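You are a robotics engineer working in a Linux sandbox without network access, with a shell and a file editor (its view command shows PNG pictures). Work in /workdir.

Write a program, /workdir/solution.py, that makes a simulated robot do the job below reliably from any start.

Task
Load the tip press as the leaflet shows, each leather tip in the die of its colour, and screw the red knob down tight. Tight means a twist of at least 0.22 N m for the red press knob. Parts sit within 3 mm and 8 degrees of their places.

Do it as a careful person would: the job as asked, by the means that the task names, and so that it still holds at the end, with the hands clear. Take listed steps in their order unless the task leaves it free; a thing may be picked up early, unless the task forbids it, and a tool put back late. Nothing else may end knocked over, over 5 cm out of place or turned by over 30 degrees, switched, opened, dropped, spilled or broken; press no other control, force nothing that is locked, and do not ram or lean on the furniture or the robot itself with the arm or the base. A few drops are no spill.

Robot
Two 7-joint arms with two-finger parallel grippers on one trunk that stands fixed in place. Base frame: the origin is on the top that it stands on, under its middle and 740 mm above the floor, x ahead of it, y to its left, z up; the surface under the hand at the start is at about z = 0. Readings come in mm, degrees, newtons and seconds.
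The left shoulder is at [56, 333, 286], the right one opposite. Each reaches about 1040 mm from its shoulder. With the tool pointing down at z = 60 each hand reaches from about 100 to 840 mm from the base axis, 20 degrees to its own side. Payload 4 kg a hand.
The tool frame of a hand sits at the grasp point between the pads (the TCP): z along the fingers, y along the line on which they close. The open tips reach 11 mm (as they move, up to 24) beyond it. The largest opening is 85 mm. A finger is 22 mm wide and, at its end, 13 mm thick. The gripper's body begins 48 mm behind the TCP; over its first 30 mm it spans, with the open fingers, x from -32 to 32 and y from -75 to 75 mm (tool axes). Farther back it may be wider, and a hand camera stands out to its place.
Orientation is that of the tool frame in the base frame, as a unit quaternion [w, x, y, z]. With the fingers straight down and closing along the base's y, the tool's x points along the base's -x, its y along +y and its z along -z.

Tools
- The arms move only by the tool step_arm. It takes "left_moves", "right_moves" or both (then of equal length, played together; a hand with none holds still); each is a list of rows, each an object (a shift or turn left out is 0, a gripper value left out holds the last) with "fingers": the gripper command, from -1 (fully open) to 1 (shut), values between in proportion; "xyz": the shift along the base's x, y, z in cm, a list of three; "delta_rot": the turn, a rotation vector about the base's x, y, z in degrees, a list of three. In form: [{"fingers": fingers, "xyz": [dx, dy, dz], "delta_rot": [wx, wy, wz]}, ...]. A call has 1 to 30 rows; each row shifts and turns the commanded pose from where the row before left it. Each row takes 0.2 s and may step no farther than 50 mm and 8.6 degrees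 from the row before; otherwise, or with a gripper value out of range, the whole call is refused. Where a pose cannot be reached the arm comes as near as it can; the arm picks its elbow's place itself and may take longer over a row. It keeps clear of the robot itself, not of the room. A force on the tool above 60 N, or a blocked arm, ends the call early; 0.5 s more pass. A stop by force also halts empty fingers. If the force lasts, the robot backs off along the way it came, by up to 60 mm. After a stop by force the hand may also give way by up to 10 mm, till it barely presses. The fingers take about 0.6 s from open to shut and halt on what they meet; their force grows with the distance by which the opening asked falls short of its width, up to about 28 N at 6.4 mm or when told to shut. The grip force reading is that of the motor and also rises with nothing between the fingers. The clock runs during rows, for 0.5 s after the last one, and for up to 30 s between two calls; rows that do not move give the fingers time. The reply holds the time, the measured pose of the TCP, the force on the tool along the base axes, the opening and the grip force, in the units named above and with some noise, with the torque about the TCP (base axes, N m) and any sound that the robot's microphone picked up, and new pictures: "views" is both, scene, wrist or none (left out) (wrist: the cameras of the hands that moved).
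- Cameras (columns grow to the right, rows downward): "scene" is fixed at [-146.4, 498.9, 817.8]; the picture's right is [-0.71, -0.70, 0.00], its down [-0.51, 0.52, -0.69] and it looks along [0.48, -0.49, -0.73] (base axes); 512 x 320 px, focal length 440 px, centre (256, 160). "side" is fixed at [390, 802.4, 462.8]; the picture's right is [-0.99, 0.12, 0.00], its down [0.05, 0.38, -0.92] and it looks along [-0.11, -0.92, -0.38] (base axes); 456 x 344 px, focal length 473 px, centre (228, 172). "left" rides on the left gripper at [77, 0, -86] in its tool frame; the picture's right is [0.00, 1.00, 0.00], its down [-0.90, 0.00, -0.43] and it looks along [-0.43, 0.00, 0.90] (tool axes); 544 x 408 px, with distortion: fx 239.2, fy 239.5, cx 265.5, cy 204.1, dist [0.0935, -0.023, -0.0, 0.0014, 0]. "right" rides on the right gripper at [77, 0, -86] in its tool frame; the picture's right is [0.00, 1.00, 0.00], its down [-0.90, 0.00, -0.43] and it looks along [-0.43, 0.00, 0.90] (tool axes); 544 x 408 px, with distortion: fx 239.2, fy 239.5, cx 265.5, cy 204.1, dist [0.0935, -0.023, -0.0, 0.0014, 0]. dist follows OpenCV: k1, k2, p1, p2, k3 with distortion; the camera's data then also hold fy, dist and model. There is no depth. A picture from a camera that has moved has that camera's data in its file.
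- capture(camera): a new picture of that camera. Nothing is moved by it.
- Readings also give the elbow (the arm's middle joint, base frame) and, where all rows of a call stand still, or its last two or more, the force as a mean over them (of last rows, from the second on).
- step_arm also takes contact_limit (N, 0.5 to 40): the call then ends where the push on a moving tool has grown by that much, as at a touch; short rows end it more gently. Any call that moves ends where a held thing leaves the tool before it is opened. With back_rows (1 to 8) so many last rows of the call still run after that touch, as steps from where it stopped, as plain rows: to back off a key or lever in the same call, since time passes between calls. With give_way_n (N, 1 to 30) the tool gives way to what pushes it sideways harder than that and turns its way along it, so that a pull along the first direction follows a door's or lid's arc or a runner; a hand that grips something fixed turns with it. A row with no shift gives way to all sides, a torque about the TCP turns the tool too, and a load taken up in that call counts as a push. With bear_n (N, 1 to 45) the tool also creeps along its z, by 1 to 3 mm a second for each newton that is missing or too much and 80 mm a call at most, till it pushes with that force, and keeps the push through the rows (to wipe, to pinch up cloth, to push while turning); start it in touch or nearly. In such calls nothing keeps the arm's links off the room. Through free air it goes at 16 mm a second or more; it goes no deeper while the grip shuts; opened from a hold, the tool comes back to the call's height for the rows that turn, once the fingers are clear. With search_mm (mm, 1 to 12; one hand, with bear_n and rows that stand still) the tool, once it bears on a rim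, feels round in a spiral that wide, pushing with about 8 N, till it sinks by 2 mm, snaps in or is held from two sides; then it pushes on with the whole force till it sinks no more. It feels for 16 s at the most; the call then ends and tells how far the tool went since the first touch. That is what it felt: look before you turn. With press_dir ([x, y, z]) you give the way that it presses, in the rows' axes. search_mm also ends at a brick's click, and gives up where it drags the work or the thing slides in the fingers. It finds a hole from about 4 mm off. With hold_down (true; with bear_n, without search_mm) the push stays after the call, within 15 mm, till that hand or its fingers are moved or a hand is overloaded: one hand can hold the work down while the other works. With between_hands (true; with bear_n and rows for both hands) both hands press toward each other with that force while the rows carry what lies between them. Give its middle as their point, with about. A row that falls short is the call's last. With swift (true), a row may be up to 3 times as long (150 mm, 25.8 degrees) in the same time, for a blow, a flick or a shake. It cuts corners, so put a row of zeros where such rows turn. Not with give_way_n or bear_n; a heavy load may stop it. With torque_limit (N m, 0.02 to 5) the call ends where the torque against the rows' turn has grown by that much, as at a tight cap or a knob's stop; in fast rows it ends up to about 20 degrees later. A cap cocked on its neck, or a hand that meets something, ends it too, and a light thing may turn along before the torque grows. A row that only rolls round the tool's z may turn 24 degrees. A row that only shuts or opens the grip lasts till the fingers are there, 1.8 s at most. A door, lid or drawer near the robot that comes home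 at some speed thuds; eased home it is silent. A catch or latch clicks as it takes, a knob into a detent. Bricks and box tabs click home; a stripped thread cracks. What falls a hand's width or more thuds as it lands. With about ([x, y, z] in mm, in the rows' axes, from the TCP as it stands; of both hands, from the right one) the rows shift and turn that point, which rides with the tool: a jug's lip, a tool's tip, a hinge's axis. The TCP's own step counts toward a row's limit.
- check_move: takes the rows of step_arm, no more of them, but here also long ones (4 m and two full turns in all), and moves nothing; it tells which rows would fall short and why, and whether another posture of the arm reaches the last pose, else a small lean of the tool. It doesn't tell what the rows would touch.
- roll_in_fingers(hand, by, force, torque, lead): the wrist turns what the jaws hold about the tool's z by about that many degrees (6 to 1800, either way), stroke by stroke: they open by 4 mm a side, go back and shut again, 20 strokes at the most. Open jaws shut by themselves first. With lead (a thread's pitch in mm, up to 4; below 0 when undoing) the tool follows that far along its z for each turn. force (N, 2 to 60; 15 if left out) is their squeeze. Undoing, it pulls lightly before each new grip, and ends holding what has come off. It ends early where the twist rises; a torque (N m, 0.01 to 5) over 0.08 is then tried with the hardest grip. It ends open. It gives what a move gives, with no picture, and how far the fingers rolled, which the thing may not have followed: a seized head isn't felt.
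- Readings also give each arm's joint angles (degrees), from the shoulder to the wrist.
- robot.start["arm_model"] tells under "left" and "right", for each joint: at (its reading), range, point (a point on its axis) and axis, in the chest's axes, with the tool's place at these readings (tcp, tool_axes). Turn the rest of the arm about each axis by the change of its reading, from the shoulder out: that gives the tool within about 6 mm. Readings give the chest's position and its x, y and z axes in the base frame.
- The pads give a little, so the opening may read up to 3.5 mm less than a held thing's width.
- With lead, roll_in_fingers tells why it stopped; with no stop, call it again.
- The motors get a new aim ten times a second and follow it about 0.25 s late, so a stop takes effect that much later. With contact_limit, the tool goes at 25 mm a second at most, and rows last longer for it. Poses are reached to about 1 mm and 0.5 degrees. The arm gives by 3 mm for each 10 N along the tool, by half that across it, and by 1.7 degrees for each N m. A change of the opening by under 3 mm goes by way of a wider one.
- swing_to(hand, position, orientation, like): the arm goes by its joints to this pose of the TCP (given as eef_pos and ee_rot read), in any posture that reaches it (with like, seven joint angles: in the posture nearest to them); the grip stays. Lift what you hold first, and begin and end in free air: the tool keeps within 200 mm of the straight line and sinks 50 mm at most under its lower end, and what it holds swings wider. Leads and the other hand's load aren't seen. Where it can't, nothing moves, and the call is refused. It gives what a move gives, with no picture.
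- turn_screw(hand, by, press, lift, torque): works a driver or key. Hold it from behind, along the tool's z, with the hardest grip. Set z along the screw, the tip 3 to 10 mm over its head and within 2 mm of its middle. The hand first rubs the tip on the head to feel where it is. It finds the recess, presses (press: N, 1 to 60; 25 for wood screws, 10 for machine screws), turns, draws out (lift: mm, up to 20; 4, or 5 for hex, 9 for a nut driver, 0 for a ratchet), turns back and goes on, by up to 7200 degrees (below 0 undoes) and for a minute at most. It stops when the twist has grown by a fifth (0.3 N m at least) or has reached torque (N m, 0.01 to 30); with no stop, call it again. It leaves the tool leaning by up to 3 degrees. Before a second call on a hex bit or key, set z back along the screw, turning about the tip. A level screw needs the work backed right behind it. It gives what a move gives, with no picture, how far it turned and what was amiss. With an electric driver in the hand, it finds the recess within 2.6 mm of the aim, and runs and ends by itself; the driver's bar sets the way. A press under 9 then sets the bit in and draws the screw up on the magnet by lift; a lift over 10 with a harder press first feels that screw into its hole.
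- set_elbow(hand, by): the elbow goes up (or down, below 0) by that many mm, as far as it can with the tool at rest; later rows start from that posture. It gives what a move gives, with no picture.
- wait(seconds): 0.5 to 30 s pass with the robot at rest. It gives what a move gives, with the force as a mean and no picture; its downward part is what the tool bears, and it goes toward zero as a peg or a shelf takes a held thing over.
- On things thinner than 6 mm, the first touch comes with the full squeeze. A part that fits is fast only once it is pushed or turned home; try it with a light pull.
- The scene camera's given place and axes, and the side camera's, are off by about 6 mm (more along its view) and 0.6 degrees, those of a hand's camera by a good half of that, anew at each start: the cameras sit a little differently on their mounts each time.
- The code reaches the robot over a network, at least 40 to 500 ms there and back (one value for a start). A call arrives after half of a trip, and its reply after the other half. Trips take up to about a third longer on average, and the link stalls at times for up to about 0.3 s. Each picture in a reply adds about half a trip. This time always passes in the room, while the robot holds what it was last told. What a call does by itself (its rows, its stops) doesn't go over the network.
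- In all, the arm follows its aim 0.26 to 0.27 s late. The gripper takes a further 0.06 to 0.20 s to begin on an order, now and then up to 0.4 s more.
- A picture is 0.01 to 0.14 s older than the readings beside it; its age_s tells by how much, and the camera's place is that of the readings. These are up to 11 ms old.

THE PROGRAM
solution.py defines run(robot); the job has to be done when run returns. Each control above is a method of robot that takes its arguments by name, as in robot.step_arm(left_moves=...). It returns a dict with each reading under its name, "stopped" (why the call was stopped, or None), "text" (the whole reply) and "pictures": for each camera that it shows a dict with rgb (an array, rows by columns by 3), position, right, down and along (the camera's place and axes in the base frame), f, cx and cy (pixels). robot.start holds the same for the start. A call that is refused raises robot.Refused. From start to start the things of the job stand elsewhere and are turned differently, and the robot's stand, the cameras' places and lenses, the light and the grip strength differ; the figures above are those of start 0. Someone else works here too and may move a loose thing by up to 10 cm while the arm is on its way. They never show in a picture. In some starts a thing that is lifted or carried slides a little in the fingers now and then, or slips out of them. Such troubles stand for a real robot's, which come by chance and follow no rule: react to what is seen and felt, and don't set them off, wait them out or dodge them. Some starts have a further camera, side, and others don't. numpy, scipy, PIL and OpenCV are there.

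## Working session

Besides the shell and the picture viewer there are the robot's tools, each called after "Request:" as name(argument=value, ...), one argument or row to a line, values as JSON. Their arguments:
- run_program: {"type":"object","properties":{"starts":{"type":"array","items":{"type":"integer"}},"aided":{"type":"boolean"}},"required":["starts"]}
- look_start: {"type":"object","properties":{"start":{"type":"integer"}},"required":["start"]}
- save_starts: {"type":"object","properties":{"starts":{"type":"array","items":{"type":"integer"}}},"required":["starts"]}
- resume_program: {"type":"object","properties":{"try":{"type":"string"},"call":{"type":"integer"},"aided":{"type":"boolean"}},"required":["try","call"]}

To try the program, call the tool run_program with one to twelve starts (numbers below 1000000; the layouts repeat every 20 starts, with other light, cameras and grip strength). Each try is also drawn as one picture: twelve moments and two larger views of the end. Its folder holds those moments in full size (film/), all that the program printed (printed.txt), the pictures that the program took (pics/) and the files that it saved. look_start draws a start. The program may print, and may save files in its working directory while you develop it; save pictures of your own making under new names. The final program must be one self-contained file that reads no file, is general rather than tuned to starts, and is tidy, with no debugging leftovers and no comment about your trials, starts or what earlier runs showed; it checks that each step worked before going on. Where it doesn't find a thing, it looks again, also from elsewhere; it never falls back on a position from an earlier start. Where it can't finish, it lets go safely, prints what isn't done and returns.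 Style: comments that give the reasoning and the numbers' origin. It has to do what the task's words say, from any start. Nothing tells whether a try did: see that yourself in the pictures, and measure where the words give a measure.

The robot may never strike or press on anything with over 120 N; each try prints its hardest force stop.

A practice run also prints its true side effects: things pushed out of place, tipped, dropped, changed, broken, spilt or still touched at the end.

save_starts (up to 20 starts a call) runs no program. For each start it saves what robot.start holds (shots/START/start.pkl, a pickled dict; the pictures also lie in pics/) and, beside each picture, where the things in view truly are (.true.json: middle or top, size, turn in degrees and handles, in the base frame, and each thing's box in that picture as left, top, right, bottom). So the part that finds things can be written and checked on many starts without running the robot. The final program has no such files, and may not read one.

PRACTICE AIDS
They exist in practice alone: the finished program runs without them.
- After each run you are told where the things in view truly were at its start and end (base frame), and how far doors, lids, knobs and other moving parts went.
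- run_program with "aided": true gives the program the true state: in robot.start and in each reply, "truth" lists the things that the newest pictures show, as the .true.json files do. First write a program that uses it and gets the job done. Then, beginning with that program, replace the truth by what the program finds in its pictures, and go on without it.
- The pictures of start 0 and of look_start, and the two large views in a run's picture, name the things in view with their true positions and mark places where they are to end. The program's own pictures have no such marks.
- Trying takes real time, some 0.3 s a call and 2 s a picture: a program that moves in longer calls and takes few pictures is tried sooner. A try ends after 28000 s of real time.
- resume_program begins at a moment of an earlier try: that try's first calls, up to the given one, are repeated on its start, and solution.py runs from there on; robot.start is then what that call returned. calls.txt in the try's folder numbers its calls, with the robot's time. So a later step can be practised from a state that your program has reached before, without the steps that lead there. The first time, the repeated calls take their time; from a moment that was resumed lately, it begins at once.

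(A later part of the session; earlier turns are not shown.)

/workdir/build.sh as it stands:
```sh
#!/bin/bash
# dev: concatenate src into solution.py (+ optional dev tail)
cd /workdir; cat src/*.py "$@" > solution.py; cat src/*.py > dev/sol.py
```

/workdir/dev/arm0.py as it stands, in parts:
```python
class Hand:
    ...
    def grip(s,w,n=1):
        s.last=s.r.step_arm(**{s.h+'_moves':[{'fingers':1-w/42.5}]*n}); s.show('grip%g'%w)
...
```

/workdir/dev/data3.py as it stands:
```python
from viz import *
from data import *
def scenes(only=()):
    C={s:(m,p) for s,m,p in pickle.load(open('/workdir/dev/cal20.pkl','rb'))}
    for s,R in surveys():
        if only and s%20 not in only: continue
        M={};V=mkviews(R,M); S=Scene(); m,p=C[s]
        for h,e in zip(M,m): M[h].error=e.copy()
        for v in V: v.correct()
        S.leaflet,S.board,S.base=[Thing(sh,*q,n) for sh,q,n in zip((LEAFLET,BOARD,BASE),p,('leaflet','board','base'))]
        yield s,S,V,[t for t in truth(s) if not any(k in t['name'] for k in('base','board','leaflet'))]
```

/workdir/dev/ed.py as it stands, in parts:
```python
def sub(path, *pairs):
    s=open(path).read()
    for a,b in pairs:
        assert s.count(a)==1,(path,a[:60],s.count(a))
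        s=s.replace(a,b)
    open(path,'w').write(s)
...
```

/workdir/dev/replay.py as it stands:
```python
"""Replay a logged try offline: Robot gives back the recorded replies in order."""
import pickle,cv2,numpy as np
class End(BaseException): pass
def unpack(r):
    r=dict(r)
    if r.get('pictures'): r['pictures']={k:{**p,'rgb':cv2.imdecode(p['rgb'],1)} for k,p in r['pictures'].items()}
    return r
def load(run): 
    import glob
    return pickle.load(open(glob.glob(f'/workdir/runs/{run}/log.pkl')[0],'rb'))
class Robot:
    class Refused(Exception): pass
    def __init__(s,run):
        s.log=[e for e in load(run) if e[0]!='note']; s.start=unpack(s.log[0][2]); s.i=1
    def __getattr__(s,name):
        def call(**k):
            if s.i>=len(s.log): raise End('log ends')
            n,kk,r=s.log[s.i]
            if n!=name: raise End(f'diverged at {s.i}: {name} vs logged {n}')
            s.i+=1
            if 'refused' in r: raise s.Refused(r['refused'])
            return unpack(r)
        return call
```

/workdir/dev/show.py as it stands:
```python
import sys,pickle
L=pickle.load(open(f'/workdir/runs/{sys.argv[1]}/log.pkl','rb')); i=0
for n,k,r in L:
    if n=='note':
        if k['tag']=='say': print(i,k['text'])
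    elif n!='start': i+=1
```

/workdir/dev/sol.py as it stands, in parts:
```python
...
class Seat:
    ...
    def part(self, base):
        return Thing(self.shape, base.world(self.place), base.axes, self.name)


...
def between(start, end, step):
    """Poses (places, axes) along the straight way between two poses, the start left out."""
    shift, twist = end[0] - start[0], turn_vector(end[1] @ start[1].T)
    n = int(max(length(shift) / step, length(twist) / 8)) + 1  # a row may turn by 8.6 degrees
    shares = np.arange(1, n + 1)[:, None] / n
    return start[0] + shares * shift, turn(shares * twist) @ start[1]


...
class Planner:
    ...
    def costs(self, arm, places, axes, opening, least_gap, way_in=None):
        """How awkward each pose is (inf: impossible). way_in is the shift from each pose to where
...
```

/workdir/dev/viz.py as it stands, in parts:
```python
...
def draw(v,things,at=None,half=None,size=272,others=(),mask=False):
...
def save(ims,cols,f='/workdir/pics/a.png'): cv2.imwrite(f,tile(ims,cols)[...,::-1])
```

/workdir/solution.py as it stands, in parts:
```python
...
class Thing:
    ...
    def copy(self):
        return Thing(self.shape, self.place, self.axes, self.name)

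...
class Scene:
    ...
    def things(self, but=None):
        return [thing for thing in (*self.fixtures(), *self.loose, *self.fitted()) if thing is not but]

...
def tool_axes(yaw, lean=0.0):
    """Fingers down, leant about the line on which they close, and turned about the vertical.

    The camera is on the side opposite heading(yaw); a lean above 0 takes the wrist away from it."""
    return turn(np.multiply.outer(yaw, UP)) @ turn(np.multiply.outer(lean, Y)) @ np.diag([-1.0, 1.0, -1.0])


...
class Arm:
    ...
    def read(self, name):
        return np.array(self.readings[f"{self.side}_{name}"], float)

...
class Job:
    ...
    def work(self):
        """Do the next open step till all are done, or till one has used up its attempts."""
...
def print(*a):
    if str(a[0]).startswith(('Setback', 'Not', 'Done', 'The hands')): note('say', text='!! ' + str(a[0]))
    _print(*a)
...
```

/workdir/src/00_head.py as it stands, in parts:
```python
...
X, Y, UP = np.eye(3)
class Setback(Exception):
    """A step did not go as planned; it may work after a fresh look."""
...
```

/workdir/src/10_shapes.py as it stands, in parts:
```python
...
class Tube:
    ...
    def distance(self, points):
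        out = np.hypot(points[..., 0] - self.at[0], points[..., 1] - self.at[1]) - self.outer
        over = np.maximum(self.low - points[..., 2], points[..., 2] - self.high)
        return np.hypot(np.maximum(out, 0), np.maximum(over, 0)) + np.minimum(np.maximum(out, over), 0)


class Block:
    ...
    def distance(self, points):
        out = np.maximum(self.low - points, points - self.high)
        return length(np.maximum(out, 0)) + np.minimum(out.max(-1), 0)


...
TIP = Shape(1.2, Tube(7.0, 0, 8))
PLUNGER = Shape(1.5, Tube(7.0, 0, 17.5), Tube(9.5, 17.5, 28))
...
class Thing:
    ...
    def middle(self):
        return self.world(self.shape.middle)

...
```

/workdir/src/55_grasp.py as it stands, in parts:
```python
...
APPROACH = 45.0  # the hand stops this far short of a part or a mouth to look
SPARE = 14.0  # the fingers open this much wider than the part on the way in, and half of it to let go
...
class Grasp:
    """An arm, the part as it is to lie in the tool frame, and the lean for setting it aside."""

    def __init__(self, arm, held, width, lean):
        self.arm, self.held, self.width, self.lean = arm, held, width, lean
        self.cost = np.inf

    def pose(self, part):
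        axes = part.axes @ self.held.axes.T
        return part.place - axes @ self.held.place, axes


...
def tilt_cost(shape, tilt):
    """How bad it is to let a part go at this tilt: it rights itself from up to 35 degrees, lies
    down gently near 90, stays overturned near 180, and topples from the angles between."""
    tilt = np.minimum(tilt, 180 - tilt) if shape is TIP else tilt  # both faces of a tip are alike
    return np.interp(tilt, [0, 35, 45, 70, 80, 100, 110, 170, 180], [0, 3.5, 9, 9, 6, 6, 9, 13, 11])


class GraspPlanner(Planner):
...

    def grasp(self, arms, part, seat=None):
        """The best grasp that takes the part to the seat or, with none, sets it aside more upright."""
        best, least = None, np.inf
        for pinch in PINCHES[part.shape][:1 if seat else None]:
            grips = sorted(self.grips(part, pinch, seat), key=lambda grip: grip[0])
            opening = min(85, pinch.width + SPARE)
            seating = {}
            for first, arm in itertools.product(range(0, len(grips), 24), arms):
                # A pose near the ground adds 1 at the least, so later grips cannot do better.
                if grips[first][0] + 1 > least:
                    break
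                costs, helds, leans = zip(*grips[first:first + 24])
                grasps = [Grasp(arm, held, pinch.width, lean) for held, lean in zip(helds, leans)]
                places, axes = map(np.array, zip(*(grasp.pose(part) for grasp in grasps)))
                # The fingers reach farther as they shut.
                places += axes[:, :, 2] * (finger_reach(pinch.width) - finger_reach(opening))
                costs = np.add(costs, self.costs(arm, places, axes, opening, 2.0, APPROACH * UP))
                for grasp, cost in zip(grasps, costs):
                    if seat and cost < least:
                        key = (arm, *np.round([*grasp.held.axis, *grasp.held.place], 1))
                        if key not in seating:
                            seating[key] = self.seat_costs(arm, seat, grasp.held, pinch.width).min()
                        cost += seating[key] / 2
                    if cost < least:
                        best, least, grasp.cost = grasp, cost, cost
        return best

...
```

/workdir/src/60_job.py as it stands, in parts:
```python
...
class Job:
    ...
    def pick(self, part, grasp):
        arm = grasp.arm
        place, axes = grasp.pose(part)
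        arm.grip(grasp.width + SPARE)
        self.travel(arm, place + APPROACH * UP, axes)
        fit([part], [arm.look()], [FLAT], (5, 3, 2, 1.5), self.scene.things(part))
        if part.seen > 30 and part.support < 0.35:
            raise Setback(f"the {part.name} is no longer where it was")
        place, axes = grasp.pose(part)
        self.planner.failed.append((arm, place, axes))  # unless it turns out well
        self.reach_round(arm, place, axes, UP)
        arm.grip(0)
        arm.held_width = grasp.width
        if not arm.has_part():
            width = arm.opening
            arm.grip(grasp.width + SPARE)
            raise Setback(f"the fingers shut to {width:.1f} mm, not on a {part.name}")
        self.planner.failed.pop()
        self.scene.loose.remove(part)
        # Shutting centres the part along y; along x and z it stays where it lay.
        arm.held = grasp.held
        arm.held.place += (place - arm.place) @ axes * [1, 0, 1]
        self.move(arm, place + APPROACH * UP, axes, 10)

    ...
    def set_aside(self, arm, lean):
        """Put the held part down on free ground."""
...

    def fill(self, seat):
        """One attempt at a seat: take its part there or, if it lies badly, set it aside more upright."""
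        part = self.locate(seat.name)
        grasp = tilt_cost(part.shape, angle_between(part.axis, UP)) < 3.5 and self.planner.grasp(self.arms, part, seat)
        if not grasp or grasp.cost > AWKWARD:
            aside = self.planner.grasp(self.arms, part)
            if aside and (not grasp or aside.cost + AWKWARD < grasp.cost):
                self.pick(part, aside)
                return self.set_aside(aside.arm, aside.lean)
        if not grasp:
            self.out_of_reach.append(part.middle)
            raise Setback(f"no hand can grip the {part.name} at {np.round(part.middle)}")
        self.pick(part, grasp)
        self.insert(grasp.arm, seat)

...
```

```bash
cd /workdir; cat dev/t20.py dev/t29.py; cat dev/log_tail.py dev/trace_tail.py; cut -c1-220 /tmp/mc_base.txt | head -50
```

```text
from data3 import *
from replay import Robot
import time,sys,os,pickle
np.set_printoptions(precision=0,suppress=True,linewidth=200)
R=Robot('013_start42')
SH={'tip':TIP,'plunger':PLUNGER,'plate':PLATE,'knob':KNOB,'base':BASE,'board':BOARD,'leaflet':LEAFLET,'':STAND}
def cached(n):
    f=f'/workdir/dev/cache/scene{n}.pkl'; os.makedirs('cache',exist_ok=True)
    if not os.path.exists(f):
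        for s,S,V,T in scenes([n]):
            S.find_parts(V); pickle.dump(([(t.name,t.place,t.axes) for t in S.things()],[x.name.split()[0] for x in S.seats(V)[:3]]),open(f,'wb'))
    ts,cols=pickle.load(open(f,'rb')); S=Scene()
    for n,p,a in ts[1:]:
        t=Thing(SH[n.split(' ')[-1]],p,a,n)
        if n in('base','board','leaflet'): setattr(S,n,t)
        else: S.loose.append(t)
    h=BASE_TOP+np.cumsum([0,8,28,20.])
    seats=[*(Seat(f"{c} tip",TIP,d+h[0]*UP,DIE_TOP,4.0) for c,d in zip(cols,DIES)),*(Seat("plunger",PLUNGER,d+h[1]*UP,DIE_TOP,6.0) for d in DIES),Seat("plate",PLATE,h[2]*UP,STUD_TOP,STUD_TOP-h[2]),Seat("knob",KNOB,h[3]*UP,STUD_TOP,6.5)]
    J=Job(R); J.scene=S; J.planner=GraspPlanner(S); J.seats=seats
    for a in J.arms: a.readings[a.side+'_joint angles']=a.kinematics.solve(a.rest_pose[0][None],a.rest_pose[1][None])[0][0]
    return J
def plan(J,part,seat):
    S=J.scene; o=''
    for _ in range(5):
        tilt=angle_between(part.axis,UP)
        g=tilt_cost(part.shape,tilt)<3.5 and J.planner.grasp(J.arms,part,seat)
        if not g or g.cost>AWKWARD:
            a=J.planner.grasp(J.arms,part)
            if a and (not g or a.cost+AWKWARD<g.cost):
                a.arm.held=a.held; a.arm.readings[a.arm.side+'_gripper_width']=a.width; S.loose.remove(part)
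                pl,ax=J.planner.free_pose(J.arms,a.arm,a.lean); h=a.arm.holding(pl,ax); a.arm.held=None; t=angle_between(h.axis,UP)
                o+=f'[{a.arm.side[0]}{a.cost:.0f} t{tilt:.0f}>{t:.0f}]'
                if part.shape is TIP: t=min(t,180-t)
                name=part.name; part=S.resting(part.shape,h.middle,0 if t<40 else 180 if t>150 else 82 if part.shape is PLUNGER else 90,np.degrees(np.arctan2(h.axis[1],h.axis[0]))); part.name=name; S.loose.append(part); continue
        S.loose.remove(part)
        return o+(f'{g.arm.side[0]}{g.cost:.0f}' if g else f'NONE{part.middle}')
    S.loose.remove(part); return o+'LOOP'
if __name__=='__main__':
  for n in map(int,sys.argv[1:]):
    J=cached(n); S=J.scene; o=f'{n}:'; t0=time.time()
    for seat in J.seats:
        c=[p for p in S.loose if p.name==seat.name]
        o+=' '+(plan(J,c[0],seat) if c else 'none'); S.filled.append(seat)
    print(o,f'{time.time()-t0:.0f}s',flush=True)
from t20 import *
import collections
rng=np.random.default_rng(int(sys.argv[1])); where=sys.argv[2]; N=int(sys.argv[3])
C=collections.Counter(); bad=[]
for it in range(N):
    n=int(rng.integers(20)); J=cached(n); S=J.scene; k=int(rng.integers(8)); seat=J.seats[k]
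    for s in J.seats[:k+1]:
        c=[p for p in S.loose if p.name==s.name]
        if c: old=c[0]; S.loose.remove(c[0])
    S.filled=J.seats[:k]; sh=seat.shape
    tilt=rng.choice({TIP:[0,0,0,90],PLUNGER:[82,82,82,0,180],PLATE:[0],KNOB:[0,0,180]}[sh])
    for _ in range(300):
        p=S.base.world(np.array([rng.uniform(-66,66),rng.uniform(-48,48),16])) if where=='base' else old.middle+rng.uniform(20,130)*heading(rng.uniform(0,360))
        part=S.resting(sh,p,tilt,rng.uniform(0,360)); part.name=seat.name; P=part.world(sh.points)
        if min(t.distance(P).min() for t in S.things())>-0.8 and (where=='base' or S.ground(p)[1]<2): break
    else: continue
    S.loose.append(part)
    try: r=plan(J,part,seat)
    except Setback as e: r='NONE'+str(e)
    ok='NONE' not in r and 'LOOP' not in r; C[seat.name.split()[-1],int(tilt),ok]+=1
    if not ok: bad.append((n,k,int(tilt),r[:40],S.base.local(part.middle)[:2],'base%.0f leaf%.0f stand%.0f loose%.0f'%tuple(min([t.distance(P).min() for t in ts] or [99]) for ts in([S.base],[S.leaflet],[S.stand],S.loose))))
print(sorted(C.items()))
for b in bad: print(*b)

# ---- dev only
import pickle, time, traceback
np.set_printoptions(precision=1, suppress=True, linewidth=200)
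LOG = []
class Proxy:
    def __init__(s, robot):
        s.r = robot; s.start = robot.start; s.Refused = robot.Refused
        LOG.append(('start', {}, s.pack(robot.start)))
    def pack(s, r):
        r = dict(r)
        if r.get('pictures'):
            r['pictures'] = {k: {**p, 'rgb': cv2.imencode('.png', p['rgb'])[1]} for k, p in r['pictures'].items()}
        return r
    def __getattr__(s, name):
        def call(**k):
            try: r = getattr(s.r, name)(**k)
            except s.Refused as e:
                LOG.append((name, k, {'refused': str(e)})); raise
            LOG.append((name, k, s.pack(r))); return r
        return call
def note(tag, **k): LOG.append(('note', {'tag': tag, **k}, {}))
def logged(fn, robot):
    try: fn(Proxy(robot))
    except Exception: print(traceback.format_exc()[-1500:])
    finally: pickle.dump(LOG, open('log.pkl', 'wb'))

# ---- dev tracing
VERBOSE = 1
def _wrap(cls, name, after):
    fn = getattr(cls, name)
    def w(*a, **k):
        r = fn(*a, **k); after(r, *a, **k); return r
    setattr(cls, name, w)
def _tp(t): return (t.name, t.place.copy(), t.axes.copy(), t.support)
def say(*a):
    note('say', text=' '.join(map(str, a)))
    if VERBOSE: print(*a)
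def quiet(*a): note('say', text=' '.join(map(str, a)))
_wrap(Job, 'survey', lambda r, J: (note('survey', mounts=[(a.mount.error.copy(), a.mount.grey, a.mount.wood) for a in J.arms], things=[_tp(t) for t in J.scene.things()]),
    quiet('survey base', J.scene.base.middle, round(J.scene.base.support, 2), [p.name for p in J.scene.loose])))
_wrap(Job, 'locate', lambda r, J, n: quiet('located', n, r.middle, 'tilt', round(angle_between(r.axis, UP)), round(r.support, 2)))
_wrap(Job, 'pick', lambda r, J, p, g: quiet('picked', g.arm.side, 'held', g.held.place, 'lam', round(angle_between(g.held.axis, -UP)), 'w', g.arm.opening, 'sup', round(p.support, 2)))
_mh = Job.measure_held
def mh(J, arm, view):
    before = _tp(arm.held); r = _mh(J, arm, view)
    note('held', before=before, after=_tp(arm.held), base=_tp(J.scene.base), filled=len(J.scene.filled))
    quiet('  held shift', arm.held.place - before[1], 'turn', turn_vector(arm.held.axes @ before[2].T), round(r.support, 2)); return r
Job.measure_held = mh
_fb = Job.follow_base
def fb(J, views, others=()):
    b = J.scene.base.copy(); _fb(J, views, others); c = J.scene.base.copy(); rate(c, views, [*J.scene.things(J.scene.base), *others])
    quiet('  base shift', c.place - b.place, round(turn_vector(c.axes @ b.axes.T)[2], 2), round(c.support, 2))
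Job.follow_base = fb
_CUR = {}
_ins = Job.insert
def ins(J, arm, seat):
    _CUR.update(J=J, seat=seat); return _ins(J, arm, seat)
Job.insert = ins
_rw = Arm.rows
def rw(arm, rows, **o):
    r = _rw(arm, rows, **o)
    if r and 'passed' in r: say('HARD', r[:120])
    if 'bear_n' in o and arm.held:
        b = _CUR['J'].scene.base; at = b.local(arm.holding().place) - _CUR['seat'].mouth; T = b.axes.T @ arm.axes * [1, 1, -1]
        note('feel', at=at @ T, F=arm.read('mean force') @ b.axes @ T, name=_CUR['seat'].name, side=arm.side)
        quiet('  feel (tool xy)', at @ T, 'F', arm.read('mean force') @ b.axes @ T, r or '')
    return r
Arm.rows = rw
_wrap(Job, 'seated', lambda r, J, s: (note('seated', seat=J.seats.index(s), base=_tp(J.scene.base), result=r), quiet('seated', s.name, r, 't', J.arms[0].readings['t'])))
_wrap(Job, 'set_aside', lambda r, J, a, l: say('set aside', J.scene.loose[0].name, J.scene.loose[0].middle, 'lean', l, 'tilt', round(angle_between(J.scene.loose[0].axis, UP))))
_wrap(Job, 'measure_knob', lambda r, J, v: quiet('knob rise', round(r[1], 1), round(r[0].support, 2)))
_run, _print = run, print
def print(*a):
    if str(a[0]).startswith(('Setback', 'Not', 'Done', 'The hands')): note('say', text='!! ' + str(a[0]))
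    _print(*a)
def run(robot): logged(_run, robot)
[(('knob', 0, True), 9), (('knob', 180, True), 5), (('plate', 0, True), 16), (('plunger', 0, True), 8), (('plunger', 82, False), 2), (('plunger', 82, True), 26), (('plunger', 180, True), 12), (('tip', 0, False), 7), (('t
15 2 90 NONE[296. -83.  32.] [17. 44.] base-0 leaf166 stand232 loose111
14 2 90 NONE[266.  -3.  31.] [37. 19.] base-0 leaf130 stand197 loose175
12 1 90 [r8 t90>90][r7 t90>90][r7 t90>90][r7 t90 [-39.  41.] base-0 leaf181 stand209 loose116
12 1 90 NONE[213. -40.  27.] [16.  5.] base-0 leaf246 stand149 loose141
0 2 0 NONE[324. -58.  29.] [25. 17.] base-0 leaf156 stand255 loose138
19 1 90 [r8 t90>90][r7 t90>90][r7 t90>90][r7 t90 [  2. -46.] base-0 leaf214 stand150 loose104
8 1 90 NONE[236.   0.  32.] [-14.  41.] base-0 leaf186 stand168 loose72
7 2 90 [r7 t90>90][r7 t90>90][r7 t90>90][r7 t90 [62.  7.] base-0 leaf227 stand93 loose117
1 2 90 NONE[ 256. -107.   32.] [-47. -25.] base-0 leaf214 stand202 loose122
2 2 0 NONE[297. -55.  28.] [  6. -20.] base-0 leaf201 stand229 loose144
14 2 0 NONE[313. -19.  28.] [  1. -15.] base-0 leaf84 stand244 loose149
18 1 90 [l7 t90>90][l7 t90>90][l7 t90>90][l7 t90 [-44.  42.] base-0 leaf114 stand285 loose112
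3 1 90 [r7 t90>90][r7 t90>90][r7 t90>90][r7 t90 [62. -6.] base-0 leaf159 stand193 loose76
4 0 0 NONE[ 284. -107.   29.] [-17.  18.] base-0 leaf179 stand227 loose89
4 4 82 NONE[332. -80.  33.] [ -2. -35.] base-0 leaf123 stand263 loose99
2 2 0 NONE[261. -41.  28.] [24. 14.] base-0 leaf238 stand193 loose105
0 0 90 [r7 t90>90][l7 t90>90][l7 t90>90][l7 t90 [43. 26.] base-0 leaf148 stand265 loose41
11 2 90 NONE[317. 113.  31.] [29. 16.] base-0 leaf153 stand259 loose139
3 1 0 NONE[285.   9.  28.] [-19.  22.] base-0 leaf121 stand216 loose78
5 3 82 NONE[202. 210.  27.] [-20.  25.] base0 leaf165 stand119 loose132
18 2 0 NONE[342.  20.  28.] [  4. -19.] base-0 leaf123 stand272 loose109
8 1 90 [l7 t90>90][l7 t90>90][l7 t90>90][l7 t90 [-47.  17.] base-0 leaf227 stand131 loose85
```

```bash
cd /workdir/dev; time python3 t20.py 6 10 11 2 2>&1 | cut -c1-250; cut -c1-700 /tmp/mc_base.txt | head -1;  cut -c1-700 /tmp/mc_near.txt | head -1; cut -c1-200 /tmp/mc_near.txt | tail -n +2
```

```text
6: [l8 t90>30]r4 r3 [r4 t0>0]r4 [r4 t82>0]r1 r3 r2 l4 r2 11s
10: r3 r3 r5 l1 [r4 t82>15]l1 l1 r3 l5 5s
11: l4 r5 l4 r1 l1 [l9 t180>90][l3 t82>0]l1 r3 r2 7s
2: r4 l5 r5 l1 l1 [r3 t82>0]r1 l4 r2 6s
[(('knob', 0, True), 9), (('knob', 180, True), 5), (('plate', 0, True), 16), (('plunger', 0, True), 8), (('plunger', 82, False), 2), (('plunger', 82, True), 26), (('plunger', 180, True), 12), (('tip', 0, False), 7), (('tip', 0, True), 45), (('tip', 90, False), 13), (('tip', 90, True), 6)]
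[(('knob', 0, True), 22), (('knob', 180, True), 10), (('plate', 0, True), 41), (('plunger', 0, True), 18), (('plunger', 82, False), 3), (('plunger', 82, True), 50), (('plunger', 180, True), 21), (('tip', 0, False), 4), (('tip', 0, True), 63), (('tip', 90, False), 10), (('tip', 90, True), 8)]
18 5 82 NONE[436. 242.   9.] [-76. 209.] base148 leaf7 stand320 loose299
18 1 90 [r7 t90>90][r7 t90>90][r7 t90>90][r7 t90 [-120.  -44.] base44 leaf225 stand179 loose43
11 5 82 NONE[429.  53.   9.] [117. -75.] base37 leaf23 stand355 loose193
19 0 90 [r7 t90>90][r7 t90>90][r7 t90>90][r7 t90 [-129. -183.] base136 leaf322 stand84 loose90
8 1 0 NONE[ 168. -327.    4.] [ 159. -245.] base206 leaf267 stand51 loose1
6 1 0 NONE[369.  59.   4.] [-19. 106.] base47 leaf13 stand305 loose139
18 2 0 NONE[221.  83.   4.] [-129.  -54.] base52 leaf238 stand172 loose34
9 2 0 NONE[ 334. -177.   13.] [136.  23.] base59 leaf138 stand256 loose-0
7 3 82 NONE[52. 78.  9.] [  66. -115.] base48 leaf321 stand33 loose138
7 2 90 [l7 t90>90][r7 t90>90][r7 t90>90][r7 t90 [-85. 162.] base104 leaf17 stand302 loose123
17 2 90 [l10 t90>90][l7 t90>90][l7 t90>90][l7 t9 [ 119. -102.] base62 leaf260 stand182 loose94
16 0 90 [l7 t90>90][l7 t90>90][l7 t90>90][l7 t90 [372. -42.] base298 leaf178 stand253 loose176
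2 1 90 [l9 t90>90][l7 t90>90][l7 t90>90][l7 t90 [-87.  45.] base9 leaf243 stand197 loose80
2 2 90 [l7 t90>90][l7 t90>90][l7 t90>90][l7 t90 [ 271. -113.] base203 leaf201 stand257 loose51
16 1 90 [r8 t90>90][r7 t90>90][r7 t90>90][r7 t90 [-89. -61.] base14 leaf261 stand172 loose74
11 0 90 [l7 t90>90][r7 t90>90][r7 t90>90][r7 t90 [124.  18.] base46 leaf65 stand336 loose81
14 1 90 [r7 t90>90][l7 t90>90][l7 t90>90][l7 t90 [40. 88.] base28 leaf189 stand145 loose105
real	0m31.827s
user	0m30.267s
sys	0m1.210s
```

```bash
cd /workdir; cp -r src /tmp/src_024; PYTHONPATH=dev python3 - <<'E'
from ed import *
sub('src/55_grasp.py',
('''    """How bad it is to let a part go at this tilt: it rights itself from up to 35 degrees, lies
    down gently near 90, stays overturned near 180, and topples from the angles between."""
    tilt = np.minimum(tilt, 180 - tilt) if shape is TIP else tilt  # both faces of a tip are alike
    return np.interp(tilt, [0, 35, 45, 70, 80, 100, 110, 170, 180], [0, 3.5, 9, 9, 6, 6, 9, 13, 11])
''','''    """How bad it is to let a part go at this tilt: it rights itself while its middle is well over its
    foot, lies down gently near 90 degrees, stays overturned near 180, and topples in between."""
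    tilt = np.minimum(tilt, 180 - tilt) if shape is TIP else tilt  # both faces of a tip are alike
    steady = min(48, 0.8 * np.degrees(np.arctan2(shape.pieces[0].outer, shape.middle[2])))
    return np.interp(tilt, [0, steady, steady + 10, 70, 80, 100, 110, 170, 180], [0, 3.5, 12, 12, 9, 9, 12, 16, 14])
'''),
('''    """An arm, the part as it is to lie in the tool frame, and the lean for setting it aside."""

    def __init__(self, arm, held, width, lean):
        self.arm, self.held, self.width, self.lean = arm, held, width, lean
''','''    """An arm, the part as it is to lie in the tool frame, its width between the fingers, their
    opening on the way in, and the lean for setting it aside."""

    def __init__(self, arm, held, width, opening, lean):
        self.arm, self.held, self.width, self.opening, self.lean = arm, held, width, opening, lean
'''),
('''    def grasp(self, arms, part, seat=None):
        """The best grasp that takes the part to the seat or, with none, sets it aside more upright."""
''','''    def grasp(self, arms, part, seat=None, snug=False):
        """The best grasp that takes the part to the seat or, with none, sets it aside more upright.

        A snug one makes do with margins no larger than the errors, for a part that is hemmed in."""
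        spare, gap = (6.0, 0.5) if snug else (SPARE, 2.0)
'''),
('opening = min(85, pinch.width + SPARE)\n            seating','opening = min(85, pinch.width + spare)\n            seating'),
('Grasp(arm, held, pinch.width, lean)','Grasp(arm, held, pinch.width, opening, lean)'),
('self.costs(arm, places, axes, opening, 2.0, APPROACH * UP))\n                for grasp','self.costs(arm, places, axes, opening, gap, APPROACH * UP))\n                for grasp'),
)
sub('src/60_job.py',
('        arm.grip(grasp.width + SPARE)\n        self.travel','        arm.grip(grasp.opening)\n        self.travel'),
('            arm.grip(grasp.width + SPARE)\n            raise','            arm.grip(grasp.opening)\n            raise'),
('''        if not grasp:
            self.out_of_reach.append(part.middle)
            raise Setback(f"no hand can grip the {part.name} at {np.round(part.middle)}")
        self.pick(part, grasp)
''','''        if not grasp:
            return self.free(part)
        self.pick(part, grasp)
'''),
('''    def fill(self, seat):''','''    def free(self, part):
        """For a part that is hemmed in: set aside a loose neighbour, or else the part itself by a snug grasp."""
        neighbours = [other for other in self.scene.loose if other is not part and other.distance(part.middle) < 45]
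        for other, snug in itertools.product([*neighbours, part], (False, True)):
            aside = self.planner.grasp(self.arms, other, snug=snug)
            if aside:
                self.pick(other, aside)
                return self.set_aside(aside.arm, aside.lean)
        self.out_of_reach.append(part.middle)
        raise Setback(f"no hand can grip the {part.name} at {np.round(part.middle)}")

    def fill(self, seat):'''))
sub('dev/t20.py',
("""            a=J.planner.grasp(J.arms,part)
""","""            a=J.planner.grasp(J.arms,part)
            if not a and not g:
                nb=[x for x in S.loose if x is not part and x.distance(part.middle)<45]
                x=next((x for x in nb if J.planner.grasp(J.arms,x) or J.planner.grasp(J.arms,x,snug=True)),None)
                if x: S.loose.remove(x); o+='[nb]'; continue
                a=J.planner.grasp(J.arms,part,snug=True); o+='snug'
"""),("0 if t<40 else","0 if t<(50 if part.shape is not PLUNGER else 22) else"))
E
./build.sh dev/log_tail.py dev/trace_tail.py; cd dev; (python3 t29.py 1 base 150 > /tmp/mc_base.txt 2>&1 &) ; timeout 570 python3 t20.py 6 10 11 2 14 19 2>&1 | cut -c1-250; (python3 t29.py 2 near 250 > /tmp/mc_near.txt 2>&1 &)
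```

```text
6: [l7 t90>30]r4 r3 [r4 t0>0]r4 [r4 t82>0]r1 r3 r2 l4 r2 10s
10: r3 r3 r5 l1 [r4 t82>0]l1 l1 r3 l5 6s
11: l4 r5 l4 r1 l1 [l12 t180>90][l3 t82>0]l1 r3 r2 7s
2: r4 l5 r5 l1 l1 [r3 t82>0]r1 l4 r2 6s
14: l4 r4 [r5 t0>0]r3 r2 r1 [r6 t82>15]r1 r2 l2 6s
19: r4 [l5 t0>0]r5 l3 [r13 t82>90][r3 t82>0]r1 r1 none r2 l1 9s
```

```bash
while pgrep -f t29.py >/dev/null; do sleep 10; done; for f in base near; do head -1 /tmp/mc_$f.txt | cut -c1-600; tail -n +2 /tmp/mc_$f.txt | cut -c1-150; done
```

```text
[(('knob', 0, True), 10), (('knob', 180, True), 5), (('plate', 0, True), 19), (('plunger', 0, True), 9), (('plunger', 82, True), 34), (('plunger', 180, True), 6), (('tip', 0, False), 8), (('tip', 0, True), 40), (('tip', 90, False), 3), (('tip', 90, True), 14)]
7 1 0 snugNONE[204.  83.  28.] [-25.   7.] base-0 leaf180 stand148 loose83
19 0 90 snugNONE[248.  -6.  31.] [ -4. -15.] base-0 leaf184 stand181 loose85
11 2 0 snugNONE[307. 110.  28.] [19. 16.] base-0 leaf161 stand250 loose130
7 2 0 snugNONE[174.  78.  28.] [ -4. -15.] base-0 leaf210 stand121 loose100
1 0 0 snugNONE[266. -34.  28.] [20.  6.] base-0 leaf202 stand198 loose119
7 0 90 snugNONE[183.  52.  31.] [13.  7.] base-0 leaf200 stand120 loose103
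7 1 0 snugNONE[162.  77.  28.] [  4. -24.] base-0 leaf221 stand111 loose100
4 1 90 snugNONE[321. -84.  32.] [ -3. -24.] base-0 leaf138 stand256 loose67
14 2 0 snugNONE[302. -45.  28.] [-17.   7.] base-0 leaf96 stand233 loose125
15 2 0 snugNONE[355. -48.  29.] [ -5. -20.] base-0 leaf107 stand285 loose116
9 2 0 snugNONE[325. -57.  29.] [16. 13.] base-0 leaf156 stand256 loose89
[(('knob', 0, True), 20), (('knob', 180, True), 8), (('plate', 0, True), 31), (('plunger', 0, True), 16), (('plunger', 82, True), 60), (('plunger', 180, True), 20), (('tip', 0, False), 2), (('tip', 0, True), 73), (('tip', 90, True), 20)]
6 2 0 snugNONE[61. 22.  4.] [  18. -202.] base143 leaf321 stand7 loose118
6 1 0 snugNONE[366. 158.   4.] [-118.  103.] base63 leaf13 stand294 loose105
```

Request:
run_program(
  starts=[109,113,115,117,106,119],
)

```text
start 109: the program ran to its end; ended at 1189 s after 512 calls; force stops 0; side effects: none; picture: runs/025_start109/film.png
truly, at the start (base frame, mm): tip press base middle [311.0, -41.0, 52.0], turned -90.0 degrees; blue leather tip middle [276.0, 67.0, 13.0], turned 38.0 degrees; brass plunger middle [407.0, 155.0, 23.0], turned -19.0 degrees; brown leather tip middle [334.0, 215.0, 4.0], turned -116.0 degrees; brass plunger middle [443.0, 108.0, 14.0], turned 59.0 degrees; black leather tip middle [394.0, -125.0, 13.0], turned 177.0 degrees; brass plunger middle [436.0, -66.0, 14.0], turned -109.0 degrees; pressure plate middle [320.0, -191.0, 19.0], turned -170.0 degrees; red press knob middle [133.0, 20.0, 11.0], turned -3.0 degrees; tip press leaflet middle [590.0, 28.0, 133.0], turned -94.0 degrees; tip press board middle [316.0, -41.0, 5.0], turned -90.0 degrees
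truly, at the end (base frame, mm): tip press base middle [311.0, -43.0, 52.0], turned -90.0 degrees; brass plunger middle [297.0, -19.0, 47.0], turned -18.0 degrees; brown leather tip middle [339.0, -43.0, 29.0], turned -24.0 degrees; brass plunger middle [339.0, -42.0, 47.0], turned -16.0 degrees; black leather tip middle [297.0, -68.0, 29.0], turned 86.0 degrees; brass plunger middle [297.0, -68.0, 47.0], turned -153.0 degrees; pressure plate middle [311.0, -43.0, 71.0], turned -138.0 degrees; red press knob middle [311.0, -43.0, 91.0], turned -50.0 degrees; cue butt leaflet middle [598.0, 903.0, 513.0], turned -90.0 degrees
Setback: the left hand did not get to [340. -42. 111.]: stopped in row 9 (left hand): the held thing left the tool; the commanded pose is now the measured one.
Done: the press is loaded and its knob is tight.

start 113: the program ran to its end; ended at 1213 s after 513 calls; force stops 0; side effects: none; picture: runs/025_start113/film.png
truly, at the start (base frame, mm): tip press base middle [364.0, 1.0, 52.0], turned 170.0 degrees; blue leather tip middle [336.0, 235.0, 4.0], turned 86.0 degrees; brass plunger middle [146.0, 51.0, 14.0], turned 13.0 degrees; brown leather tip middle [162.0, 209.0, 4.0], turned 81.0 degrees; brass plunger middle [251.0, 270.0, 14.0], turned 131.0 degrees; black leather tip middle [213.0, 75.0, 4.0], turned 155.0 degrees; brass plunger middle [263.0, -71.0, 23.0], turned 148.0 degrees; pressure plate middle [140.0, -78.0, 10.0], turned -123.0 degrees; red press knob middle [115.0, -186.0, 11.0], turned 149.0 degrees; tip press leaflet middle [599.0, 50.0, 133.0], turned -91.0 degrees; tip press board middle [335.0, -16.0, 5.0], turned -86.0 degrees
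truly, at the end (base frame, mm): tip press base middle [364.0, 1.0, 52.0], turned 170.0 degrees; blue leather tip middle [391.0, 10.0, 29.0], turned -45.0 degrees; brass plunger middle [343.0, 19.0, 47.0], turned 17.0 degrees; brown leather tip middle [360.0, -27.0, 29.0], turned 174.0 degrees; brass plunger middle [391.0, 10.0, 47.0], turned 151.0 degrees; black leather tip middle [343.0, 19.0, 29.0], turned 114.0 degrees; brass plunger middle [360.0, -26.0, 47.0], turned -132.0 degrees; pressure plate middle [364.0, 2.0, 71.0], turned -132.0 degrees; red press knob middle [364.0, 1.0, 91.0], turned 104.0 degrees
Done: the press is loaded and its knob is tight.

start 115: the program ran to its end; ended at 1338 s after 521 calls; force stops 0; side effects: none; picture: runs/025_start115/film.png
truly, at the start (base frame, mm): tip press base middle [337.0, -60.0, 52.0], turned 139.0 degrees; blue leather tip middle [428.0, 74.0, 4.0], turned 96.0 degrees; brass plunger middle [336.0, 213.0, 14.0], turned 94.0 degrees; brown leather tip middle [144.0, -188.0, 4.0], turned -157.0 degrees; brass plunger middle [156.0, -1.0, 14.0], turned 5.0 degrees; black leather tip middle [423.0, 145.0, 4.0], turned -18.0 degrees; brass plunger middle [305.0, 75.0, 23.0], turned 164.0 degrees; pressure plate middle [141.0, -89.0, 10.0], turned 117.0 degrees; red press knob middle [233.0, -309.0, 11.0], turned 75.0 degrees; tip press leaflet middle [565.0, -75.0, 133.0], turned -87.0 degrees; tip press board middle [318.0, -60.0, 5.0], turned -90.0 degrees
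truly, at the end (base frame, mm): tip press base middle [337.0, -59.0, 52.0], turned 139.0 degrees; brass plunger middle [328.0, -33.0, 47.0], turned -157.0 degrees; brown leather tip middle [319.0, -80.0, 29.0], turned 132.0 degrees; brass plunger middle [364.0, -64.0, 47.0], turned 9.0 degrees; brass plunger middle [319.0, -81.0, 47.0], turned 49.0 degrees; pressure plate middle [337.0, -59.0, 71.0], turned 153.0 degrees; red press knob middle [337.0, -59.0, 91.0], turned 43.0 degrees; cue butt leaflet middle [599.0, 853.0, 513.0], turned -90.0 degrees
Setback: the fingers shut to 0.0 mm, not on a blue tip.
Done: the press is loaded and its knob is tight.

start 117: the program ran to its end; ended at 1072 s after 488 calls; force stops 0; side effects: none; picture: runs/025_start117/film.png
truly, at the start (base frame, mm): tip press base middle [313.0, -10.0, 52.0], turned -90.0 degrees; blue leather tip middle [404.0, 246.0, 4.0], turned 123.0 degrees; brass plunger middle [272.0, 112.0, 23.0], turned -156.0 degrees; brass plunger middle [290.0, 202.0, 14.0], turned -156.0 degrees; black leather tip middle [135.0, -80.0, 4.0], turned 31.0 degrees; brass plunger middle [395.0, 4.0, 23.0], turned 10.0 degrees; pressure plate middle [400.0, -195.0, 19.0], turned 0.0 degrees; red press knob middle [228.0, -247.0, 11.0], turned 7.0 degrees; tip press leaflet middle [578.0, -56.0, 133.0], turned -91.0 degrees; tip press board middle [318.0, -10.0, 5.0], turned -90.0 degrees
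truly, at the end (base frame, mm): tip press base middle [313.0, -10.0, 52.0], turned -90.0 degrees; brass plunger middle [299.0, 15.0, 47.0], turned 24.0 degrees; brass plunger middle [299.0, -35.0, 47.0], turned 98.0 degrees; black leather tip middle [299.0, -34.0, 29.0], turned -73.0 degrees; brass plunger middle [342.0, -10.0, 47.0], turned -162.0 degrees; pressure plate middle [313.0, -11.0, 71.0], turned 4.0 degrees; red press knob middle [313.0, -10.0, 91.0], turned 34.0 degrees
Done: the press is loaded and its knob is tight.

start 106: the program ran to its end; ended at 1413 s after 557 calls; force stops 0; side effects: none; picture: runs/025_start106/film.png
truly, at the start (base frame, mm): tip press base middle [263.0, 40.0, 52.0], turned -90.0 degrees; blue leather tip middle [346.0, 89.0, 13.0], turned 12.0 degrees; brass plunger middle [259.0, 303.0, 14.0], turned -149.0 degrees; brown leather tip middle [314.0, 250.0, 7.0], turned 3.0 degrees; brass plunger middle [105.0, 249.0, 9.0], turned -158.0 degrees; black leather tip middle [123.0, -26.0, 4.0], turned 41.0 degrees; brass plunger middle [76.0, 155.0, 14.0], turned 91.0 degrees; pressure plate middle [174.0, -204.0, 10.0], turned 86.0 degrees; red press knob middle [234.0, 156.0, 20.0], turned -151.0 degrees; tip press leaflet middle [488.0, 29.0, 133.0], turned -88.0 degrees; tip press board middle [268.0, 40.0, 5.0], turned -90.0 degrees
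truly, at the end (base frame, mm): tip press base middle [263.0, 40.0, 52.0], turned -90.0 degrees; blue leather tip middle [249.0, 64.0, 29.0], turned -21.0 degrees; brass plunger middle [250.0, 64.0, 47.0], turned -59.0 degrees; brass plunger middle [250.0, 15.0, 47.0], turned 163.0 degrees; black leather tip middle [250.0, 16.0, 29.0], turned -19.0 degrees; brass plunger middle [291.0, 40.0, 47.0], turned -14.0 degrees; pressure plate middle [263.0, 40.0, 71.0], turned 146.0 degrees; red press knob middle [263.0, 40.0, 91.0], turned 139.0 degrees
set aside brown tip [269.9 -90.   17. ] lean 15.0 tilt 30
set aside black tip [240.7 -89.7  12.8] lean -15.0 tilt 0
set aside plunger [ 359.9 -300.2   13.3] lean -45.0 tilt 0
Done: the press is loaded and its knob is tight.

start 119: the program ran to its end; ended at 1319 s after 485 calls; force stops 0; side effects: none; picture: runs/025_start119/film.png
truly, at the start (base frame, mm): tip press base middle [263.0, -10.0, 52.0], turned -90.0 degrees; blue leather tip middle [103.0, 12.0, 4.0], turned 24.0 degrees; brass plunger middle [185.0, 124.0, 23.0], turned 10.0 degrees; brown leather tip middle [88.0, 147.0, 4.0], turned 25.0 degrees; brass plunger middle [225.0, 180.0, 23.0], turned -177.0 degrees; black leather tip middle [278.0, 87.0, 13.0], turned -46.0 degrees; brass plunger middle [186.0, 215.0, 9.0], turned -14.0 degrees; pressure plate middle [322.0, -198.0, 19.0], turned 25.0 degrees; red press knob middle [92.0, -99.0, 11.0], turned -136.0 degrees; tip press leaflet middle [537.0, 11.0, 133.0], turned -79.0 degrees; tip press board middle [268.0, -10.0, 5.0], turned -90.0 degrees
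truly, at the end (base frame, mm): tip press base middle [263.0, -10.0, 52.0], turned -90.0 degrees; blue leather tip middle [103.0, 12.0, 4.0], turned 24.0 degrees; brass plunger middle [185.0, 124.0, 23.0], turned 10.0 degrees; brown leather tip middle [291.0, -10.0, 29.0], turned -39.0 degrees; brass plunger middle [225.0, 180.0, 23.0], turned -177.0 degrees; black leather tip middle [278.0, 87.0, 13.0], turned -46.0 degrees; brass plunger middle [186.0, 215.0, 9.0], turned -14.0 degrees; pressure plate middle [322.0, -198.0, 19.0], turned 25.0 degrees; red press knob middle [92.0, -99.0, 11.0], turned -136.0 degrees; cue butt leaflet middle [548.0, 903.0, 513.0], turned -90.0 degrees
Setback: the blue tip is no longer where it was.
Setback: the blue tip is no longer where it was.
Setback: the blue tip is no longer where it was.
Setback: the blue tip is no longer where it was.
Setback: the blue tip is no longer where it was.
Setback: the blue tip is no longer where it was.
Setback: the blue tip is no longer where it was.
Setback: the blue tip is no longer where it was.
Setback: the blue tip is no longer where it was.
Setback: the blue tip is no longer where it was.
Setback: the blue tip is no longer where it was.
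Setback: the blue tip is no longer where it was.
Setback: the blue tip is no longer where it was.
Setback: the blue tip is no longer where it was.
Setback: the blue tip is no longer where it was.
Setback: the blue tip is no longer where it was.
Not done: blue tip, black tip, plunger, plunger, plunger, plate, knob still to be put in, and the knob is not tight.
```

```bash
cd /workdir/dev; python3 show.py 025_start119 | cut -c1-170 | head -40; cat rp.py jb.py viz.py replay.py; ls ../runs/025_start119/pics | tail -5
```

```text
73 survey base [263.  -10.4  51.1] 0.69 ['plate', 'knob', 'blue tip', 'black tip', 'plunger', 'brown tip', 'plunger', 'plunger']
86 located brown tip [ 88.1 147.    3.9] tilt 0 0.8
96 picked right held [-1.5  0.  28.7] lam 0 w 13.9 sup 0.76
99   held shift [1.4 0.4 0. ] turn [-0. -0. -0.] 0.68
99   base shift [-0.4  0.2 -0.1] 0.03 0.84
101   held shift [-0.1  0.1  0. ] turn [-0.  0. -0.] 0.78
101   base shift [ 0.1 -0.2 -0. ] -0.02 0.87
105   feel (tool xy) [7.6 1.7 1.3] F [-1.   0.5  4.4] 
110   feel (tool xy) [ 0.2 -0.4 -2.4] F [1.8 0.3 2.9] 
111   feel (tool xy) [ 0.2 -0.3 -2.3] F [2.2 0.2 3.6] 
122   base shift [-0.8 -0.9 -0.1] 0.01 0.64
122 seated brown tip True t 286.0
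128 located blue tip [103.3  11.4   4. ] tilt 0 0.8
137 !! Setback: the blue tip is no longer where it was.
147 located blue tip [103.6  12.    3.9] tilt 0 0.83
158 !! Setback: the blue tip is no longer where it was.
171 located blue tip [103.6  12.1   4. ] tilt 0 0.82
180 !! Setback: the blue tip is no longer where it was.
193 located blue tip [103.7  12.    3.9] tilt 0 0.8
204 !! Setback: the blue tip is no longer where it was.
217 located blue tip [103.8  12.2   3.9] tilt 0 0.8
227 !! Setback: the blue tip is no longer where it was.
240 located blue tip [103.7  12.1   3.9] tilt 0 0.78
250 !! Setback: the blue tip is no longer where it was.
263 located blue tip [103.5  12.1   4. ] tilt 0 0.85
272 !! Setback: the blue tip is no longer where it was.
285 located blue tip [103.6  12.    3.9] tilt 0 0.81
296 !! Setback: the blue tip is no longer where it was.
309 located blue tip [103.8  12.1   3.9] tilt 0 0.8
319 !! Setback: the blue tip is no longer where it was.
332 located blue tip [103.8  12.    3.9] tilt 0 0.82
342 !! Setback: the blue tip is no longer where it was.
355 located blue tip [103.6  12.3   4. ] tilt 0 0.83
365 !! Setback: the blue tip is no longer where it was.
378 located blue tip [103.7  12.    4. ] tilt 0 0.81
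388 !! Setback: the blue tip is no longer where it was.
401 located blue tip [103.5  12.2   3.9] tilt 0 0.82
411 !! Setback: the blue tip is no longer where it was.
424 located blue tip [103.8  12.1   3.9] tilt 0 0.81
434 !! Setback: the blue tip is no longer where it was.
"""replay RUN with its own solution up to the first Setback containing TEXT; pickles the job -> /tmp/job.pkl"""
import sys,pickle,importlib.util
import replay
run,text=sys.argv[1:3]; nth=int(sys.argv[3]) if len(sys.argv)>3 else 1
src=open(f'/workdir/runs/{run}/solution.py').read().split('# ---- dev only')[0]
import types
m=types.ModuleType('sol'); sys.modules['sol']=m; exec(compile(src,'solution','exec'),m.__dict__)
class Stop(BaseException): pass
def pr(s):
    global nth
    print(s[:150])
    if text in s:
        nth-=1
        if not nth: raise Stop()
m.print=pr
R=replay.Robot(run); J=m.Job(R)
try: J.work()
except Stop: pass
except replay.End as e: print(e)
for a in J.arms: a.robot=None; a.readings.pop('pictures',None)
pickle.dump(J,open(f'/tmp/job_{run}.pkl','wb')); print('call',R.i)
from viz import *
import sol,sys
np.set_printoptions(precision=1,suppress=True,linewidth=200)
SH={'tip':TIP,'plunger':PLUNGER,'plate':PLATE,'knob':KNOB,'base':BASE,'board':BOARD,'leaflet':LEAFLET,'':STAND}
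def job(run):
    J=pickle.load(open(f'/tmp/job_{run}.pkl','rb')); S=J.scene
    for t in [*S.fixtures(),*S.loose,*J.seats,*[a.held for a in J.arms if a.held]]: t.shape=SH[t.name.split(' ')[-1]]
    for a in J.arms: a.can_follow=lambda *x: True
    return J
from sol import *
import pickle
def Rq(q): return Rotation.from_quat([q[1],q[2],q[3],q[0]]).as_matrix()
def mkviews(replies,mounts=None):
    mounts={} if mounts is None else mounts; V=[]
    for r in replies:
        for h,p in r['pictures'].items():
            if h not in('left','right'): continue
            if h not in mounts: mounts[h]=Mount()
            V.append(View(p,mounts[h],r[h+'_gripper_width']))
    for m in mounts.values():
        if not m.wood.any(): m.balance([v for v in V if v.mount is m])
    return V
def tile(ims,cols):
    ims=list(ims)
    while len(ims)%cols: ims.append(0*ims[0])
    return np.vstack([np.hstack(ims[i:i+cols]) for i in range(0,len(ims),cols)])
def draw(v,things,at=None,half=None,size=272,others=(),mask=False):
    rgb=v.picture['rgb'].copy()
    if mask: rgb[v.free==0,2]=np.minimum(255,rgb[v.free==0,2].astype(int)+70)
    if at is None: c0=np.zeros(2); sc=1; im=rgb
    else:
        c=v.project(np.array(at,float)); h=max(4,int(half*v.focal[0]/length(at-v.eye))); c=np.clip(np.round(c),-50,600); c0=c-h; sc=size/(2*h)
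        im=cv2.resize(cv2.getRectSubPix(rgb,(2*h,2*h),tuple((c-.5).tolist())),(size,size),interpolation=cv2.INTER_CUBIC)
    for t in things:
        P,_=t.edges(v.eye); P=P[v.shows(P,list(things)+list(others))]
        for u in v.project(P): cv2.circle(im,tuple(np.round((u-c0+.5)*sc-.5).astype(int).tolist()),1 if sc>3 else 0,(0,255,0),-1)
    return im
def save(ims,cols,f='/workdir/pics/a.png'): cv2.imwrite(f,tile(ims,cols)[...,::-1])
"""Replay a logged try offline: Robot gives back the recorded replies in order."""
import pickle,cv2,numpy as np
class End(BaseException): pass
def unpack(r):
    r=dict(r)
    if r.get('pictures'): r['pictures']={k:{**p,'rgb':cv2.imdecode(p['rgb'],1)} for k,p in r['pictures'].items()}
    return r
def load(run): 
    import glob
    return pickle.load(open(glob.glob(f'/workdir/runs/{run}/log.pkl')[0],'rb'))
class Robot:
    class Refused(Exception): pass
    def __init__(s,run):
        s.log=[e for e in load(run) if e[0]!='note']; s.start=unpack(s.log[0][2]); s.i=1
    def __getattr__(s,name):
        def call(**k):
            if s.i>=len(s.log): raise End('log ends')
            n,kk,r=s.log[s.i]
            if n!=name: raise End(f'diverged at {s.i}: {name} vs logged {n}')
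            s.i+=1
            if 'refused' in r: raise s.Refused(r['refused'])
            return unpack(r)
        return call
519_right.png
522_right.json
522_right.png
532_left.json
532_left.png
```

```bash
cd /workdir/dev; cat > t30.py <<'E'
"""replay RUN; show the pick views with setbacks 'no longer'"""
import sys,types,replay,cv2,numpy as np
run=sys.argv[1]; N=int(sys.argv[2])
src=open(f'/workdir/runs/{run}/solution.py').read().split('# ---- dev only')[0]
m=types.ModuleType('sol'); sys.modules['sol']=m; exec(compile(src,'solution','exec'),m.__dict__)
import viz
np.set_printoptions(precision=1,suppress=True)
class Stop(BaseException): pass
last={}; ims=[]
f0=m.fit
def f(things,views,*a,**k):
    last.update(before=things[0].copy(),t=things[0],v=views[0]); return f0(things,views,*a,**k)
m.fit=f
def pr(s):
    print(s[:100]); v=last['v']; t=last['t']; b=last['before']
    print(b.middle,t.middle,t.seen,t.support,v.tool_place,v.tool_axes[:,2])
    ims.extend([cv2.resize(viz.draw(v,[t],mask=True),(362,272)),viz.draw(v,[b],b.middle,25),viz.draw(v,[t],b.middle,25,mask=True)])
    if len(ims)>=3*N: raise Stop()
m.print=pr
J=m.Job(replay.Robot(run))
try: J.work()
except Stop: pass
viz.save(ims,3)
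E
python3 t30.py 025_start119 2
```

```text
Setback: the blue tip is no longer where it was.
[103.3  11.4   4. ] [102.9  12.    4. ] 97.95637500598953 0.19845268790499274 [103.9  12.5  74.4] [-0.3 -0.  -1. ]
Setback: the blue tip is no longer where it was.
[103.6  12.    3.9] [102.6  11.8   3.9] 80.98256368237915 0.27336309655618163 [105.   12.   73.9] [-0.3  0.  -1. ]
```

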